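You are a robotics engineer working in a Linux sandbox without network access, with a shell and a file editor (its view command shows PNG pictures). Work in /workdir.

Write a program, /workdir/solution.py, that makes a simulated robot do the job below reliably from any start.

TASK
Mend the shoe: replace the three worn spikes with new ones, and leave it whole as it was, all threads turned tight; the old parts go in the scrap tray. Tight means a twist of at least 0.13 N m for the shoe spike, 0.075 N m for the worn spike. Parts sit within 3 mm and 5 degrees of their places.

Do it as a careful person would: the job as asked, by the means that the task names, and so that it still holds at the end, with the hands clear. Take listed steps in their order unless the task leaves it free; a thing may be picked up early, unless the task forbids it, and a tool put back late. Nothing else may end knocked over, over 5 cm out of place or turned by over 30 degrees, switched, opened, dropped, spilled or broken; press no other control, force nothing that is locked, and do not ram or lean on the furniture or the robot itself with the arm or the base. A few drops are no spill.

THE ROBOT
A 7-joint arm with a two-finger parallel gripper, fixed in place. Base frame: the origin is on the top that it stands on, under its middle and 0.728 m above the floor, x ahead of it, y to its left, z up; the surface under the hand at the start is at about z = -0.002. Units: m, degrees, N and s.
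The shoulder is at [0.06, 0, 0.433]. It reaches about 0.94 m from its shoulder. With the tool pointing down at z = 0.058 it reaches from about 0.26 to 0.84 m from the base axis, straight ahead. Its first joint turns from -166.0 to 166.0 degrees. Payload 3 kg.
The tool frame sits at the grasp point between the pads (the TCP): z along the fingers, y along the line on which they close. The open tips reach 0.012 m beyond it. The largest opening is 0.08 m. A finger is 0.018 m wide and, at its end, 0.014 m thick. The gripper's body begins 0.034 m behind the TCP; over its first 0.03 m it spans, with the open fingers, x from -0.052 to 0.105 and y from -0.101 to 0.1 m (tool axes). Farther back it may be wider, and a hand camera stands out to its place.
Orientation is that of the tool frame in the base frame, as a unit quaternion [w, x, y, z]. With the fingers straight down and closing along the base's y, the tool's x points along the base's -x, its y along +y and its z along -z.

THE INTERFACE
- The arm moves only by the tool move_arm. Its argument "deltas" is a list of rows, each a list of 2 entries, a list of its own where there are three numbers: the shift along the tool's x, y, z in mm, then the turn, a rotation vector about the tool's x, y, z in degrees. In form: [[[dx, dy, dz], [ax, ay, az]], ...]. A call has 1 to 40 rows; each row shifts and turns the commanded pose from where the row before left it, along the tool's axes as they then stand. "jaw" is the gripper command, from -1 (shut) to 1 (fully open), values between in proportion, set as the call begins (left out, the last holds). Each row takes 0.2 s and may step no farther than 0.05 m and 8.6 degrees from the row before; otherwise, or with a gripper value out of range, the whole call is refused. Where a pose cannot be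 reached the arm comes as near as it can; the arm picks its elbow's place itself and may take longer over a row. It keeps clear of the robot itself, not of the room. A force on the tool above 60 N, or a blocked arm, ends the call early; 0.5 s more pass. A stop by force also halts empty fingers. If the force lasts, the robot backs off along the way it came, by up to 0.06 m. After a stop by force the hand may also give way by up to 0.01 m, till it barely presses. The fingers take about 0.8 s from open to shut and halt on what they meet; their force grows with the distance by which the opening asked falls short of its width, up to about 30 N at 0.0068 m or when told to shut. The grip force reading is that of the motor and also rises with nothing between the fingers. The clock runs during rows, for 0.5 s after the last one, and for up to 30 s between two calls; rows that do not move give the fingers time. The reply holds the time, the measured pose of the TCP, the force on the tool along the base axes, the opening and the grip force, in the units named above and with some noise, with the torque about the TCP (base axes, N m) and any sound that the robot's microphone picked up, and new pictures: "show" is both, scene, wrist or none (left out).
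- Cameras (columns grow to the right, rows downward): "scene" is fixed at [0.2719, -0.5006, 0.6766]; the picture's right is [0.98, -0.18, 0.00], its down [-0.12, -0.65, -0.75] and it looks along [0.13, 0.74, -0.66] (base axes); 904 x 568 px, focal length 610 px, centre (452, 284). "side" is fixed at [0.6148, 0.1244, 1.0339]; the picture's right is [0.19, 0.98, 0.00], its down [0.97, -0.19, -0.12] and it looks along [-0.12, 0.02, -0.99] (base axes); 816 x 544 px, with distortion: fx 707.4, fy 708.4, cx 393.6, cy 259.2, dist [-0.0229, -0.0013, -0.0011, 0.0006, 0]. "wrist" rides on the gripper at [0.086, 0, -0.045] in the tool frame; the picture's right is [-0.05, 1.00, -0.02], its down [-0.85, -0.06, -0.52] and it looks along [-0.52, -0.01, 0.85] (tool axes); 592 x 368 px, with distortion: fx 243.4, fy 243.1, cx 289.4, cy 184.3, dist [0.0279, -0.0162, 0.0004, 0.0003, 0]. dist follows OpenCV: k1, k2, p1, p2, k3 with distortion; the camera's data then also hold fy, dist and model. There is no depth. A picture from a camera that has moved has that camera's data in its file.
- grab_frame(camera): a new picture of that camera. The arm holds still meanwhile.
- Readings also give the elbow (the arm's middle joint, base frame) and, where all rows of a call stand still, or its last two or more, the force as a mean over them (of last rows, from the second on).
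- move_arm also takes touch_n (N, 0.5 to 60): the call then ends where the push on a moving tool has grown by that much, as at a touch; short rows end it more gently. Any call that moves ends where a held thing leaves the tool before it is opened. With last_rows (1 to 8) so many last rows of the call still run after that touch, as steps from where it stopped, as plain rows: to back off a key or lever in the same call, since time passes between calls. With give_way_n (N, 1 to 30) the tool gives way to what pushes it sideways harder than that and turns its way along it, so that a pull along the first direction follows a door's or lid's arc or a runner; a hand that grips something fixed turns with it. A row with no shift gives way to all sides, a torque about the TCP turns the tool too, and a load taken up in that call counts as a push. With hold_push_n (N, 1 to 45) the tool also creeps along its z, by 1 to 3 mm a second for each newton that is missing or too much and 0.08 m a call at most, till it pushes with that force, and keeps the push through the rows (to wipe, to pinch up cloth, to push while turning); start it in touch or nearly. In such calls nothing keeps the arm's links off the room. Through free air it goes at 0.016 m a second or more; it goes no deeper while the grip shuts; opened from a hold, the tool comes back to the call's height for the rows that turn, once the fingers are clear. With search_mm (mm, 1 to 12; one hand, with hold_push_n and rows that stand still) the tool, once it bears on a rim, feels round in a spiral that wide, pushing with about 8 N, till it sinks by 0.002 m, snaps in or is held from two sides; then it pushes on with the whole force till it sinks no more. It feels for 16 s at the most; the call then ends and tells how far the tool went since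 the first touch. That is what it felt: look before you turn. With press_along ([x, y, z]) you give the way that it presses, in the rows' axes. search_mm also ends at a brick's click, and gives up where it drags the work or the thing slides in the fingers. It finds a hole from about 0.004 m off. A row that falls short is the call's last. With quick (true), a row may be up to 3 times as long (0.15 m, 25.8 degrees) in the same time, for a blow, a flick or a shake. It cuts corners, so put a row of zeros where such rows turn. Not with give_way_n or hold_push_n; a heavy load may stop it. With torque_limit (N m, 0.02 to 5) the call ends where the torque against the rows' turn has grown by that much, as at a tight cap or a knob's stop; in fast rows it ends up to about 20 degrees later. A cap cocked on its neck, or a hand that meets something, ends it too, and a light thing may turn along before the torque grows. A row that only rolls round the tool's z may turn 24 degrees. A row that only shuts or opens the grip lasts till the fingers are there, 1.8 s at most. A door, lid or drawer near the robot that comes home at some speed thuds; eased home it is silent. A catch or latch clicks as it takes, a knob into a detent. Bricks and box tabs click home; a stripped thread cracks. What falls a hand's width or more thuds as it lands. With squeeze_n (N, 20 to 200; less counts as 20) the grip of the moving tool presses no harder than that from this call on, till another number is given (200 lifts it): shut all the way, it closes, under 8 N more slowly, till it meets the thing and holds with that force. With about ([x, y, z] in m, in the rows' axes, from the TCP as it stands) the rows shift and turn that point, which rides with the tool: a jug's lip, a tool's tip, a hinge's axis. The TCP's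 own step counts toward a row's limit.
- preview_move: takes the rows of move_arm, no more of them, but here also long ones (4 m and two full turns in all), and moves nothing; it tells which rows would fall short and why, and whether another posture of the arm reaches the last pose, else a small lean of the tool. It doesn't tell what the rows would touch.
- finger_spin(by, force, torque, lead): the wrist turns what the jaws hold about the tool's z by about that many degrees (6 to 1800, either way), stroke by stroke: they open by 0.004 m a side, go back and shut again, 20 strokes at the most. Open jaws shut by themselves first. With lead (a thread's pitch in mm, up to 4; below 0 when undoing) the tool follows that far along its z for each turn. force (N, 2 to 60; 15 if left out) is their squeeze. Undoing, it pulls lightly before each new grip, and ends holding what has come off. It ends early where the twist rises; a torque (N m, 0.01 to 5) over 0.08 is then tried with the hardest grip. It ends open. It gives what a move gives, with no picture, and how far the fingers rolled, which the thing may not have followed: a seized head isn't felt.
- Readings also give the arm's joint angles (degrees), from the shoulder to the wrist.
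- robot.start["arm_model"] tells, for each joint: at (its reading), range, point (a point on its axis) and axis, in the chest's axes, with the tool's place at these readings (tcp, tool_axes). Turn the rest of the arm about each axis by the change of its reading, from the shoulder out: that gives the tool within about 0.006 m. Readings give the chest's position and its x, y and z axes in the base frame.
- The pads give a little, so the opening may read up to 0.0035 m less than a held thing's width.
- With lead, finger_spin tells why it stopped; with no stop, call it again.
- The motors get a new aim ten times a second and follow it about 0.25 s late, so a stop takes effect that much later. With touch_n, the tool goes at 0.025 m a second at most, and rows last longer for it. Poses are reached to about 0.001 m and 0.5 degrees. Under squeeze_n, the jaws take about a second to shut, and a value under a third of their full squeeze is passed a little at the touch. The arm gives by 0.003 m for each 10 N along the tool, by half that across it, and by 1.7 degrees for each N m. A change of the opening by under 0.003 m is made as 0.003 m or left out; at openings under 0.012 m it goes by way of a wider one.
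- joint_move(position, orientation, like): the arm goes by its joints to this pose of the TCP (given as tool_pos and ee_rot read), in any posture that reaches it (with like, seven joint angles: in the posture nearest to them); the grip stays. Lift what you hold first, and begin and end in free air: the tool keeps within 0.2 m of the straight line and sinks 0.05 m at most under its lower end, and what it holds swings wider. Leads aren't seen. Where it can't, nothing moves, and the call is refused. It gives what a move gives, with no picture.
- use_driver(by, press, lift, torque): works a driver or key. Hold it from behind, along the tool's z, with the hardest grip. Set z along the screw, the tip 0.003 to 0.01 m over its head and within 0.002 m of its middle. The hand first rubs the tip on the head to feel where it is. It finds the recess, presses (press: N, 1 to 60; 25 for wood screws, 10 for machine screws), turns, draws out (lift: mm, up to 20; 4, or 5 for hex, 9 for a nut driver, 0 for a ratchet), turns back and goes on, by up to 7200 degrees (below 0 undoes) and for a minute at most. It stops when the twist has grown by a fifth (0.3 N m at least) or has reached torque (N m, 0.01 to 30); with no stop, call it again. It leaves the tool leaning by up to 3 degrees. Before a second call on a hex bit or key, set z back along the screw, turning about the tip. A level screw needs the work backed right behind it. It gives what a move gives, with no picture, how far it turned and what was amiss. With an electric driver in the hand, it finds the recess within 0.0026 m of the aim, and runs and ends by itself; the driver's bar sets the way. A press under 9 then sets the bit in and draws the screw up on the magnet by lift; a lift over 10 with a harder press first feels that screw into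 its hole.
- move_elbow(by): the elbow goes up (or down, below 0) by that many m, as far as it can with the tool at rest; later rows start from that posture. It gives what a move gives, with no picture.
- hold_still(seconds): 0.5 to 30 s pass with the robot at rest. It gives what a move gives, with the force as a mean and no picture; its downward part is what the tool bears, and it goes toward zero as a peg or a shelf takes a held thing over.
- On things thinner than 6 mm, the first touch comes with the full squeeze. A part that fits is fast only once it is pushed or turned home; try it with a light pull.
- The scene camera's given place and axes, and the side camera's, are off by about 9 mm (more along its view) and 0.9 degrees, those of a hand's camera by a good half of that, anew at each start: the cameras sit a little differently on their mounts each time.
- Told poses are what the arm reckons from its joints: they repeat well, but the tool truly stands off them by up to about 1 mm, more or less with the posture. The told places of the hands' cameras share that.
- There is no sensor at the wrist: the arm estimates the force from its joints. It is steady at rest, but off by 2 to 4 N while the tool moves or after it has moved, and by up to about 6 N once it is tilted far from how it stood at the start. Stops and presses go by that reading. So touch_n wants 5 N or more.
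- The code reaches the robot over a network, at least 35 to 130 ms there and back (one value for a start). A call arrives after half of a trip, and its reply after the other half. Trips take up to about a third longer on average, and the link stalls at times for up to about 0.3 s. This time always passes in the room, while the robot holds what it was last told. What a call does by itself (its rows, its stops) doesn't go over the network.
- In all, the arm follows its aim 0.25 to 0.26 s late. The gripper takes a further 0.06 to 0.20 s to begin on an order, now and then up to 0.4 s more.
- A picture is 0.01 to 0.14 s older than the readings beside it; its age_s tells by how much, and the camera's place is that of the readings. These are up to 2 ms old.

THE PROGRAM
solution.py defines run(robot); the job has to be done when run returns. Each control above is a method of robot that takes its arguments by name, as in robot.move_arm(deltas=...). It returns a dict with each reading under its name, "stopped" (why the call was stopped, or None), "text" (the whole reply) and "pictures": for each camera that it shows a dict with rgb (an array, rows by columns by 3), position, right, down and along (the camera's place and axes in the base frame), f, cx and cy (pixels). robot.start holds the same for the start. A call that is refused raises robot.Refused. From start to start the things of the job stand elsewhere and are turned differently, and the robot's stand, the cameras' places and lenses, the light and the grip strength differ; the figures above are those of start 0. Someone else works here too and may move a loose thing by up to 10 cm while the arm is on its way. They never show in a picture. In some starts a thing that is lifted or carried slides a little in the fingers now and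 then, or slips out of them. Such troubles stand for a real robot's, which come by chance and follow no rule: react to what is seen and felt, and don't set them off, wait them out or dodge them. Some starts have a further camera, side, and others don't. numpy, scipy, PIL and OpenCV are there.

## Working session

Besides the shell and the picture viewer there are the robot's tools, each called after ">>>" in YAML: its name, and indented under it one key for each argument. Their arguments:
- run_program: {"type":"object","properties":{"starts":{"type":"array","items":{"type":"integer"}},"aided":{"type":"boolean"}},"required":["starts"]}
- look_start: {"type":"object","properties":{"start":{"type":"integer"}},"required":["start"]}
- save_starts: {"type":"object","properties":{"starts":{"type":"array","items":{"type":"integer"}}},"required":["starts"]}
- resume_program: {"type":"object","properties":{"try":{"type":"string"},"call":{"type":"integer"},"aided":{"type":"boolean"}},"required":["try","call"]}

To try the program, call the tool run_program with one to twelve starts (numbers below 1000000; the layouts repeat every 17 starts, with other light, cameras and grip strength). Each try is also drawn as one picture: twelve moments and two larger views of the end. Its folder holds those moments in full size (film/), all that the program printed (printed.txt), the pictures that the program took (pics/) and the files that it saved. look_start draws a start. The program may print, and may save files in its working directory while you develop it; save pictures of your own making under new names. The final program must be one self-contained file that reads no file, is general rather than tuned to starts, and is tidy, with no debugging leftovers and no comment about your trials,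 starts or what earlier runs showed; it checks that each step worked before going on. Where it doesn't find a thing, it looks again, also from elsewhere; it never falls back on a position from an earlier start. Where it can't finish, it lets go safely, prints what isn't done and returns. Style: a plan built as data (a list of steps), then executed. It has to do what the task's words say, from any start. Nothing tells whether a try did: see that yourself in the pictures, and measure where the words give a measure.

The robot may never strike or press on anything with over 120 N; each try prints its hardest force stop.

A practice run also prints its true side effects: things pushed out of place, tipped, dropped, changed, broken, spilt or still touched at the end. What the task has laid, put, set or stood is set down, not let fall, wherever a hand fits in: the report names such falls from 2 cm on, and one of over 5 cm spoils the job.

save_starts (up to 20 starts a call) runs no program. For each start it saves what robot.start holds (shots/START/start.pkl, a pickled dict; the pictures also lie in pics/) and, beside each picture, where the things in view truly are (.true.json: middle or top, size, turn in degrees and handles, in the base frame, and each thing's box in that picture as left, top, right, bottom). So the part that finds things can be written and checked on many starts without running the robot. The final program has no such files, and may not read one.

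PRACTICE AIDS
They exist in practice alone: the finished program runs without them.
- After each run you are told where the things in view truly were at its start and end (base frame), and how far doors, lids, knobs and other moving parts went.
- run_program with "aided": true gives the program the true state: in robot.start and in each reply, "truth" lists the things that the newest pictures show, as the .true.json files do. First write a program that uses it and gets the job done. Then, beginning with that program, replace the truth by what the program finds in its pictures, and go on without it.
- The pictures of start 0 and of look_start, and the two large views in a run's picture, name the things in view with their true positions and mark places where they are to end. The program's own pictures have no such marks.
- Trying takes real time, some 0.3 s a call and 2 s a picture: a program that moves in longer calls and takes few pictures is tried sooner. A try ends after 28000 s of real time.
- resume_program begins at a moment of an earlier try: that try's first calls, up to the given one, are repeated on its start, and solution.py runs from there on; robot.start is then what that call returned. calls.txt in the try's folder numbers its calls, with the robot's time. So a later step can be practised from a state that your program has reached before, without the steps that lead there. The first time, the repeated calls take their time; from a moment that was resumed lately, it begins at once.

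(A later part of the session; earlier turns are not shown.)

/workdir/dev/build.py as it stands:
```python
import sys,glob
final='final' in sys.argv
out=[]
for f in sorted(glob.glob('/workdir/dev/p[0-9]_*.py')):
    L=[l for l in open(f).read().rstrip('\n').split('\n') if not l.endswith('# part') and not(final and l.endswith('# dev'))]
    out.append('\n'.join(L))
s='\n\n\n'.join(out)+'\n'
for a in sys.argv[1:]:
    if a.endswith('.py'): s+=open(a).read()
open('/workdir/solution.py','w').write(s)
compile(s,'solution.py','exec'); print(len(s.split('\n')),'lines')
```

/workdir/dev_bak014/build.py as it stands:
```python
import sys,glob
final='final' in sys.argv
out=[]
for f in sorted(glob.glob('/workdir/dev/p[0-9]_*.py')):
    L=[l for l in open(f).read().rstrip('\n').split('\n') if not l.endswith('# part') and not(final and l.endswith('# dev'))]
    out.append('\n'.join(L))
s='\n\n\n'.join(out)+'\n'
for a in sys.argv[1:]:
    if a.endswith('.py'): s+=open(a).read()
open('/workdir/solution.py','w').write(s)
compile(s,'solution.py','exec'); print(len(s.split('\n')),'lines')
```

>>> run_program:
  starts: [4007,4002,5107,5115,4012,4016,5106,5109,5110,5113,5102,5123]
  aided: true

```text
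start 4007: the program ran to its end; ended at 1176 s after 609 calls; force stops 0; side effects: none; picture: runs/034_start4007/film.png
truly, at the start (base frame, m): shoe spike middle [0.739, 0.375, 0.004], turned 114.0 degrees; shoe spike middle [0.455, 0.289, 0.141], turned -2.0 degrees; shoe spike middle [0.516, 0.173, 0.004], turned 105.0 degrees; shoe spike middle [0.405, 0.293, 0.141], turned -2.0 degrees; shoe spike middle [0.406, 0.346, 0.141], turned -2.0 degrees; shoe spike middle [0.279, 0.3, 0.141], turned -2.0 degrees; shoe spike middle [0.74, 0.216, 0.004], turned -129.0 degrees; worn spike middle [0.503, 0.316, 0.141], turned -2.0 degrees; worn spike middle [0.457, 0.346, 0.141], turned -2.0 degrees; worn spike middle [0.281, 0.348, 0.141], turned -2.0 degrees; spike scrap top [0.35, 0.149, 0.001], turned -71.0 degrees; scrap tray middle [0.35, 0.149, 0.008], turned -71.0 degrees
truly, at the end (base frame, m): shoe spike middle [0.503, 0.316, 0.141], turned 110.0 degrees; shoe spike middle [0.455, 0.289, 0.141], turned -2.0 degrees; shoe spike middle [0.281, 0.348, 0.141], turned 165.0 degrees; shoe spike middle [0.405, 0.293, 0.141], turned -2.0 degrees; shoe spike middle [0.406, 0.346, 0.141], turned -2.0 degrees; shoe spike middle [0.279, 0.3, 0.141], turned -2.0 degrees; shoe spike middle [0.457, 0.346, 0.141], turned 9.0 degrees; worn spike middle [0.35, 0.179, 0.008], turned 75.0 degrees; worn spike middle [0.366, 0.124, 0.008], turned 62.0 degrees; worn spike middle [0.35, 0.15, 0.008], turned 6.0 degrees; spike scrap top [0.35, 0.149, 0.001], turned -71.0 degrees; scrap tray middle [0.35, 0.149, 0.008], turned -71.0 degrees; spike block middle [0.663, 0.259, 0.004], turned 90.0 degrees
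start new spike 2 in its thread: the new spike is not where it was expected
The shoe is mended.

start 4002: the program ran to its end; ended at 1486 s after 872 calls; force stops 0; side effects: none; picture: runs/034_start4002/film.png
truly, at the start (base frame, m): shoe spike middle [0.246, 0.323, 0.143], turned -95.0 degrees; shoe spike middle [0.472, 0.207, 0.005], turned 99.0 degrees; shoe spike middle [0.278, 0.367, 0.143], turned -95.0 degrees; shoe spike middle [0.116, 0.418, 0.005], turned -137.0 degrees; shoe spike middle [0.507, 0.406, 0.005], turned -71.0 degrees; shoe spike middle [0.24, 0.548, 0.143], turned -95.0 degrees; shoe spike middle [0.289, 0.544, 0.143], turned -95.0 degrees; worn spike middle [0.28, 0.418, 0.143], turned -95.0 degrees; worn spike middle [0.228, 0.423, 0.143], turned -95.0 degrees; worn spike middle [0.221, 0.372, 0.143], turned -95.0 degrees; spike scrap top [0.261, 0.722, 0.002], turned -61.0 degrees
truly, at the end (base frame, m): shoe spike middle [0.246, 0.323, 0.143], turned -94.0 degrees; shoe spike middle [0.228, 0.423, 0.143], turned 75.0 degrees; shoe spike middle [0.278, 0.367, 0.143], turned -94.0 degrees; shoe spike middle [0.221, 0.372, 0.143], turned -29.0 degrees; shoe spike middle [0.28, 0.418, 0.143], turned -22.0 degrees; shoe spike middle [0.24, 0.548, 0.143], turned -95.0 degrees; shoe spike middle [0.289, 0.544, 0.143], turned -94.0 degrees; worn spike middle [0.236, 0.709, 0.009], turned -87.0 degrees; worn spike middle [0.247, 0.751, 0.009], turned -34.0 degrees; worn spike middle [0.263, 0.726, 0.009], turned -95.0 degrees; spike scrap top [0.262, 0.724, 0.002], turned -61.0 degrees; scrap tray middle [0.262, 0.724, 0.009], turned -61.0 degrees
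start new spike 3 in its thread: the spike slipped out of the fingers
start new spike 3 in its thread: the spike slipped out of the fingers
The shoe is mended.

start 5107: the program ran to its end; ended at 1183 s after 589 calls; force stops 0; side effects: none; picture: runs/034_start5107/film.png
truly, at the start (base frame, m): shoe spike middle [0.246, 0.323, 0.143], turned -95.0 degrees; shoe spike middle [0.472, 0.207, 0.005], turned 99.0 degrees; shoe spike middle [0.278, 0.367, 0.143], turned -95.0 degrees; shoe spike middle [0.116, 0.418, 0.005], turned -137.0 degrees; shoe spike middle [0.507, 0.406, 0.005], turned -71.0 degrees; shoe spike middle [0.24, 0.548, 0.143], turned -95.0 degrees; shoe spike middle [0.289, 0.544, 0.143], turned -95.0 degrees; worn spike middle [0.281, 0.418, 0.143], turned -95.0 degrees; worn spike middle [0.228, 0.423, 0.143], turned -95.0 degrees; worn spike middle [0.222, 0.372, 0.143], turned -95.0 degrees; spike scrap top [0.262, 0.722, 0.002], turned -61.0 degrees
truly, at the end (base frame, m): shoe spike middle [0.246, 0.323, 0.143], turned -95.0 degrees; shoe spike middle [0.228, 0.423, 0.143], turned 169.0 degrees; shoe spike middle [0.278, 0.367, 0.143], turned -94.0 degrees; shoe spike middle [0.222, 0.372, 0.143], turned -143.0 degrees; shoe spike middle [0.281, 0.418, 0.143], turned -22.0 degrees; shoe spike middle [0.24, 0.548, 0.143], turned -95.0 degrees; shoe spike middle [0.289, 0.544, 0.143], turned -95.0 degrees; worn spike middle [0.261, 0.724, 0.009], turned -16.0 degrees; worn spike middle [0.275, 0.699, 0.009], turned -26.0 degrees; worn spike middle [0.288, 0.739, 0.009], turned -114.0 degrees; spike scrap top [0.262, 0.722, 0.002], turned -61.0 degrees; scrap tray middle [0.262, 0.722, 0.009], turned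 -61.0 degrees
start new spike 1 in its thread: the new spike is not where it was expected
The shoe is mended.

start 5115: the program ran to its end; ended at 1162 s after 563 calls; force stops 0; side effects: none; picture: runs/034_start5115/film.png
truly, at the start (base frame, m): shoe spike middle [0.466, 0.228, 0.13], turned -5.0 degrees; shoe spike middle [0.614, 0.29, 0.004], turned 137.0 degrees; shoe spike middle [0.397, 0.103, 0.004], turned -128.0 degrees; shoe spike middle [0.376, 0.212, 0.13], turned -5.0 degrees; shoe spike middle [0.646, 0.147, 0.004], turned -140.0 degrees; shoe spike middle [0.261, 0.225, 0.13], turned -5.0 degrees; shoe spike middle [0.265, 0.269, 0.13], turned -5.0 degrees; worn spike middle [0.38, 0.26, 0.13], turned -5.0 degrees; worn spike middle [0.421, 0.206, 0.13], turned -5.0 degrees; worn spike middle [0.426, 0.258, 0.13], turned -5.0 degrees; spike scrap top [0.279, 0.106, 0.001], turned -104.0 degrees; lid middle [-0.044, 0.564, 0.166], turned 44.0 degrees; scrap tray middle [0.279, 0.106, 0.008], turned -104.0 degrees; air freshener can middle [-0.044, 0.564, 0.084], turned 44.0 degrees
truly, at the end (base frame, m): shoe spike middle [0.466, 0.228, 0.13], turned -5.0 degrees; shoe spike middle [0.38, 0.26, 0.13], turned -148.0 degrees; shoe spike middle [0.426, 0.258, 0.13], turned -88.0 degrees; shoe spike middle [0.376, 0.212, 0.13], turned -5.0 degrees; shoe spike middle [0.421, 0.206, 0.13], turned -48.0 degrees; shoe spike middle [0.261, 0.225, 0.13], turned -5.0 degrees; shoe spike middle [0.265, 0.269, 0.13], turned -5.0 degrees; worn spike middle [0.293, 0.13, 0.008], turned 25.0 degrees; worn spike middle [0.28, 0.079, 0.008], turned -41.0 degrees; worn spike middle [0.279, 0.107, 0.008], turned 21.0 degrees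; spike scrap top [0.279, 0.106, 0.001], turned -104.0 degrees; spike block middle [0.613, 0.337, 0.02], turned 157.0 degrees; scrap tray middle [0.279, 0.106, 0.008], turned -104.0 degrees
start new spike 2 in its thread: the new spike is not where it was expected
The shoe is mended.

start 4012: the program ran to its end; ended at 1100 s after 521 calls; force stops 0; side effects: none; picture: runs/034_start4012/film.png
truly, at the start (base frame, m): shoe spike middle [0.456, 0.077, 0.126], turned -140.0 degrees; shoe spike middle [0.403, -0.151, 0.004], turned 35.0 degrees; shoe spike middle [0.503, 0.085, 0.126], turned -140.0 degrees; shoe spike middle [0.507, 0.15, 0.126], turned -140.0 degrees; shoe spike middle [0.536, 0.115, 0.126], turned -140.0 degrees; shoe spike middle [0.329, 0.197, 0.004], turned -67.0 degrees; shoe spike middle [0.339, 0.119, 0.004], turned -105.0 degrees; worn spike middle [0.593, 0.22, 0.126], turned -140.0 degrees; worn spike middle [0.471, 0.123, 0.126], turned -140.0 degrees; worn spike middle [0.621, 0.187, 0.126], turned -140.0 degrees; spike scrap top [0.669, 0.345, 0.001], turned -130.0 degrees; spike block middle [0.379, -0.016, 0.004], turned -84.0 degrees
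truly, at the end (base frame, m): shoe spike middle [0.456, 0.077, 0.126], turned -140.0 degrees; shoe spike middle [0.471, 0.123, 0.126], turned -126.0 degrees; shoe spike middle [0.503, 0.085, 0.126], turned -140.0 degrees; shoe spike middle [0.507, 0.15, 0.126], turned -139.0 degrees; shoe spike middle [0.536, 0.115, 0.126], turned -140.0 degrees; shoe spike middle [0.621, 0.187, 0.126], turned -29.0 degrees; shoe spike middle [0.593, 0.22, 0.126], turned -19.0 degrees; worn spike middle [0.684, 0.367, 0.008], turned -96.0 degrees; worn spike middle [0.648, 0.332, 0.008], turned -104.0 degrees; worn spike middle [0.669, 0.344, 0.008], turned -85.0 degrees; spike scrap top [0.669, 0.345, 0.001], turned -130.0 degrees; spike block middle [0.379, -0.016, 0.004], turned -84.0 degrees; scrap tray middle [0.669, 0.345, 0.007], turned -130.0 degrees
The shoe is mended.

start 4016: the program ran to its end; ended at 1083 s after 560 calls; force stops 0; side effects: none; picture: runs/034_start4016/film.png
truly, at the start (base frame, m): shoe spike middle [0.349, 0.378, 0.143], turned -84.0 degrees; shoe spike middle [0.455, 0.479, 0.0], turned 105.0 degrees; shoe spike middle [0.374, 0.43, 0.143], turned -84.0 degrees; shoe spike middle [0.312, 0.477, 0.143], turned -84.0 degrees; shoe spike middle [0.366, 0.482, 0.143], turned -84.0 degrees; shoe spike middle [0.212, 0.183, 0.0], turned -100.0 degrees; shoe spike middle [0.4, 0.186, 0.0], turned 1.0 degrees; worn spike middle [0.315, 0.424, 0.143], turned -84.0 degrees; worn spike middle [0.301, 0.608, 0.143], turned -84.0 degrees; worn spike middle [0.352, 0.613, 0.143], turned -84.0 degrees; spike scrap top [0.238, 0.791, -0.004], turned -122.0 degrees; spike block middle [0.34, 0.299, 0.0], turned -53.0 degrees
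truly, at the end (base frame, m): shoe spike middle [0.349, 0.378, 0.143], turned -84.0 degrees; shoe spike middle [0.352, 0.613, 0.143], turned 89.0 degrees; shoe spike middle [0.374, 0.43, 0.143], turned -84.0 degrees; shoe spike middle [0.312, 0.477, 0.143], turned -83.0 degrees; shoe spike middle [0.366, 0.482, 0.143], turned -84.0 degrees; shoe spike middle [0.301, 0.608, 0.143], turned -91.0 degrees; shoe spike middle [0.315, 0.424, 0.143], turned -168.0 degrees; worn spike middle [0.263, 0.808, 0.005], turned -20.0 degrees; worn spike middle [0.239, 0.794, 0.004], turned 172.0 degrees; worn spike middle [0.225, 0.77, 0.004], turned 161.0 degrees; spike scrap top [0.238, 0.792, -0.004], turned -122.0 degrees; spike block middle [0.34, 0.299, 0.0], turned -53.0 degrees
start new spike 1 in its thread: the new spike is not where it was expected
The shoe is mended.

start 5106: the program ran to its end; ended at 1154 s after 563 calls; force stops 0; side effects: none; picture: runs/034_start5106/film.png
truly, at the start (base frame, m): shoe spike middle [0.199, 0.34, 0.141], turned -131.0 degrees; shoe spike middle [0.209, 0.396, 0.141], turned -131.0 degrees; shoe spike middle [0.073, 0.351, 0.0], turned -63.0 degrees; shoe spike middle [0.244, 0.433, 0.141], turned -131.0 degrees; shoe spike middle [0.034, 0.323, 0.0], turned -144.0 degrees; shoe spike middle [0.179, 0.266, 0.0], turned -146.0 degrees; shoe spike middle [0.369, 0.497, 0.141], turned -131.0 degrees; worn spike middle [0.331, 0.529, 0.141], turned -131.0 degrees; worn spike middle [0.253, 0.357, 0.141], turned -131.0 degrees; worn spike middle [0.285, 0.398, 0.141], turned -131.0 degrees; spike scrap top [0.414, 0.636, -0.004], turned -140.0 degrees
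truly, at the end (base frame, m): shoe spike middle [0.199, 0.34, 0.141], turned -130.0 degrees; shoe spike middle [0.209, 0.396, 0.141], turned -130.0 degrees; shoe spike middle [0.285, 0.398, 0.141], turned 51.0 degrees; shoe spike middle [0.244, 0.433, 0.141], turned -131.0 degrees; shoe spike middle [0.331, 0.529, 0.141], turned 131.0 degrees; shoe spike middle [0.253, 0.357, 0.141], turned -77.0 degrees; shoe spike middle [0.369, 0.497, 0.141], turned -131.0 degrees; worn spike middle [0.414, 0.636, 0.004], turned -9.0 degrees; worn spike middle [0.441, 0.652, 0.004], turned 172.0 degrees; worn spike middle [0.399, 0.662, 0.004], turned -63.0 degrees; spike scrap top [0.414, 0.636, -0.004], turned -140.0 degrees; scrap tray middle [0.414, 0.636, 0.004], turned -140.0 degrees
The shoe is mended.

start 5109: the program ran to its end; ended at 1366 s after 689 calls; force stops 0; side effects: none; picture: runs/034_start5109/film.png
truly, at the start (base frame, m): shoe spike middle [0.228, 0.308, 0.14], turned -131.0 degrees; shoe spike middle [0.237, 0.362, 0.14], turned -131.0 degrees; shoe spike middle [0.281, 0.325, 0.14], turned -131.0 degrees; shoe spike middle [0.272, 0.4, 0.14], turned -131.0 degrees; shoe spike middle [0.295, 0.221, 0.001], turned -165.0 degrees; shoe spike middle [0.081, 0.409, 0.001], turned 96.0 degrees; shoe spike middle [0.404, 0.36, 0.001], turned -178.0 degrees; worn spike middle [0.313, 0.365, 0.14], turned -131.0 degrees; worn spike middle [0.356, 0.495, 0.14], turned -131.0 degrees; worn spike middle [0.394, 0.463, 0.14], turned -131.0 degrees; spike scrap top [0.539, 0.604, -0.003], turned -144.0 degrees; spike block middle [0.148, 0.161, 0.0], turned 96.0 degrees
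truly, at the end (base frame, m): shoe spike middle [0.228, 0.308, 0.14], turned -130.0 degrees; shoe spike middle [0.237, 0.362, 0.14], turned -130.0 degrees; shoe spike middle [0.281, 0.325, 0.14], turned -129.0 degrees; shoe spike middle [0.272, 0.4, 0.14], turned -130.0 degrees; shoe spike middle [0.394, 0.463, 0.14], turned -138.0 degrees; shoe spike middle [0.356, 0.495, 0.14], turned 89.0 degrees; shoe spike middle [0.313, 0.365, 0.14], turned 179.0 degrees; worn spike middle [0.515, 0.591, 0.005], turned -19.0 degrees; worn spike middle [0.555, 0.58, 0.005], turned 121.0 degrees; worn spike middle [0.541, 0.607, 0.005], turned -113.0 degrees; spike scrap top [0.54, 0.606, -0.003], turned -143.0 degrees; spike block middle [0.148, 0.161, 0.0], turned 96.0 degrees
start new spike 1 in its thread: the new spike is not where it was expected
The shoe is mended.

start 5110: the program ran to its end; ended at 1171 s after 572 calls; force stops 0; side effects: none; picture: runs/034_start5110/film.png
truly, at the start (base frame, m): shoe spike middle [0.349, 0.219, 0.136], turned -95.0 degrees; shoe spike middle [0.325, 0.267, 0.136], turned -95.0 degrees; shoe spike middle [0.54, 0.427, 0.001], turned -55.0 degrees; shoe spike middle [0.332, 0.316, 0.136], turned -95.0 degrees; shoe spike middle [0.487, 0.028, 0.001], turned -57.0 degrees; shoe spike middle [0.272, 0.215, 0.001], turned 168.0 degrees; shoe spike middle [0.392, 0.435, 0.136], turned -95.0 degrees; worn spike middle [0.344, 0.439, 0.136], turned -95.0 degrees; worn spike middle [0.383, 0.312, 0.136], turned -95.0 degrees; worn spike middle [0.381, 0.262, 0.136], turned -95.0 degrees; spike scrap top [0.419, 0.6, -0.002], turned -75.0 degrees; succulent middle [0.525, 0.291, 0.05], turned -116.0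 degrees
truly, at the end (base frame, m): shoe spike middle [0.349, 0.219, 0.136], turned -95.0 degrees; shoe spike middle [0.325, 0.267, 0.136], turned -94.0 degrees; shoe spike middle [0.344, 0.439, 0.136], turned 42.0 degrees; shoe spike middle [0.332, 0.316, 0.136], turned -95.0 degrees; shoe spike middle [0.381, 0.262, 0.136], turned 62.0 degrees; shoe spike middle [0.383, 0.312, 0.136], turned -33.0 degrees; shoe spike middle [0.392, 0.435, 0.136], turned -95.0 degrees; worn spike middle [0.42, 0.6, 0.005], turned -23.0 degrees; worn spike middle [0.405, 0.625, 0.005], turned -19.0 degrees; worn spike middle [0.433, 0.575, 0.005], turned -38.0 degrees; spike scrap top [0.419, 0.6, -0.002], turned -75.0 degrees; succulent middle [0.525, 0.291, 0.05], turned -116.0 degrees; scrap tray middle [0.419, 0.6, 0.005], turned -75.0 degrees
The shoe is mended.

start 5113: the program ran to its end; ended at 1149 s after 551 calls; force stops 0; side effects: none; picture: runs/034_start5113/film.png
truly, at the start (base frame, m): shoe spike middle [0.548, 0.431, 0.146], turned 6.0 degrees; shoe spike middle [0.654, 0.554, 0.004], turned 105.0 degrees; shoe spike middle [0.437, 0.543, 0.004], turned 154.0 degrees; shoe spike middle [0.452, 0.393, 0.146], turned 6.0 degrees; shoe spike middle [0.446, 0.447, 0.146], turned 6.0 degrees; shoe spike middle [0.323, 0.381, 0.146], turned 6.0 degrees; shoe spike middle [0.479, 0.598, 0.004], turned 64.0 degrees; worn spike middle [0.504, 0.397, 0.146], turned 6.0 degrees; worn spike middle [0.498, 0.455, 0.146], turned 6.0 degrees; worn spike middle [0.318, 0.431, 0.146], turned 6.0 degrees; spike scrap top [0.132, 0.414, 0.001], turned 22.0 degrees
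truly, at the end (base frame, m): shoe spike middle [0.548, 0.431, 0.146], turned 7.0 degrees; shoe spike middle [0.498, 0.455, 0.146], turned 35.0 degrees; shoe spike middle [0.504, 0.397, 0.146], turned 3.0 degrees; shoe spike middle [0.452, 0.393, 0.146], turned 7.0 degrees; shoe spike middle [0.446, 0.447, 0.146], turned 6.0 degrees; shoe spike middle [0.323, 0.381, 0.146], turned 7.0 degrees; shoe spike middle [0.318, 0.431, 0.146], turned 133.0 degrees; worn spike middle [0.118, 0.441, 0.009], turned 99.0 degrees; worn spike middle [0.146, 0.389, 0.009], turned 88.0 degrees; worn spike middle [0.131, 0.415, 0.009], turned 60.0 degrees; spike scrap top [0.132, 0.415, 0.001], turned 22.0 degrees; spike block middle [0.66, 0.376, 0.022], turned 147.0 degrees
The shoe is mended.

start 5102: the program ran to its end; ended at 1110 s after 558 calls; force stops 0; side effects: none; picture: runs/034_start5102/film.png
truly, at the start (base frame, m): shoe spike middle [0.353, -0.521, 0.131], turned -84.0 degrees; shoe spike middle [0.552, -0.647, 0.003], turned -140.0 degrees; shoe spike middle [0.374, -0.475, 0.131], turned -84.0 degrees; shoe spike middle [0.319, -0.434, 0.131], turned -84.0 degrees; shoe spike middle [0.084, -0.332, 0.003], turned 27.0 degrees; shoe spike middle [0.308, -0.318, 0.131], turned -84.0 degrees; shoe spike middle [0.274, -0.565, 0.003], turned 101.0 degrees; worn spike middle [0.322, -0.481, 0.131], turned -84.0 degrees; worn spike middle [0.367, -0.429, 0.131], turned -84.0 degrees; worn spike middle [0.352, -0.313, 0.131], turned -84.0 degrees; spike scrap top [0.407, -0.219, 0.0], turned -105.0 degrees
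truly, at the end (base frame, m): 
The shoe is mended.

start 5123: the program ran to its end; ended at 1121 s after 530 calls; force stops 0; side effects: none; picture: runs/034_start5123/film.png
truly, at the start (base frame, m): shoe spike middle [0.199, 0.34, 0.141], turned -131.0 degrees; shoe spike middle [0.209, 0.396, 0.141], turned -131.0 degrees; shoe spike middle [0.073, 0.351, 0.0], turned -63.0 degrees; shoe spike middle [0.244, 0.433, 0.141], turned -131.0 degrees; shoe spike middle [0.034, 0.323, 0.0], turned -144.0 degrees; shoe spike middle [0.179, 0.266, 0.0], turned -146.0 degrees; shoe spike middle [0.369, 0.497, 0.141], turned -131.0 degrees; worn spike middle [0.331, 0.529, 0.141], turned -131.0 degrees; worn spike middle [0.253, 0.357, 0.141], turned -131.0 degrees; worn spike middle [0.285, 0.398, 0.141], turned -131.0 degrees; spike scrap top [0.414, 0.636, -0.004], turned -140.0 degrees; scrap tray middle [0.414, 0.636, 0.004], turned -140.0 degrees
truly, at the end (base frame, m): shoe spike middle [0.199, 0.34, 0.141], turned -131.0 degrees; shoe spike middle [0.209, 0.396, 0.141], turned -131.0 degrees; shoe spike middle [0.285, 0.398, 0.141], turned 50.0 degrees; shoe spike middle [0.244, 0.433, 0.141], turned -131.0 degrees; shoe spike middle [0.331, 0.529, 0.141], turned 124.0 degrees; shoe spike middle [0.253, 0.357, 0.141], turned -93.0 degrees; shoe spike middle [0.369, 0.497, 0.141], turned -130.0 degrees; worn spike middle [0.415, 0.637, 0.004], turned 22.0 degrees; worn spike middle [0.441, 0.651, 0.004], turned -158.0 degrees; worn spike middle [0.4, 0.663, 0.004], turned -62.0 degrees; spike scrap top [0.415, 0.637, -0.004], turned -140.0 degrees; scrap tray middle [0.415, 0.637, 0.004], turned -140.0 degrees
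The shoe is mended.
```

```bash
cd /workdir/dev; cat /tmp/bash_jobs.1000/71a520ae0984/stdout /tmp/bash_jobs.1000/71a520ae0984/stderr; grep -c rough_mount ../runs/034_start4007/solution.py; cp ../runs/034_start4007/solution.py final_v2.py; python build.py final; awk 'length>120' ../solution.py; python -m pyflakes ../solution.py 2>&1 | head
```

```text
1677 lines
0
1628 lines
python3.13: No module named pyflakes
```

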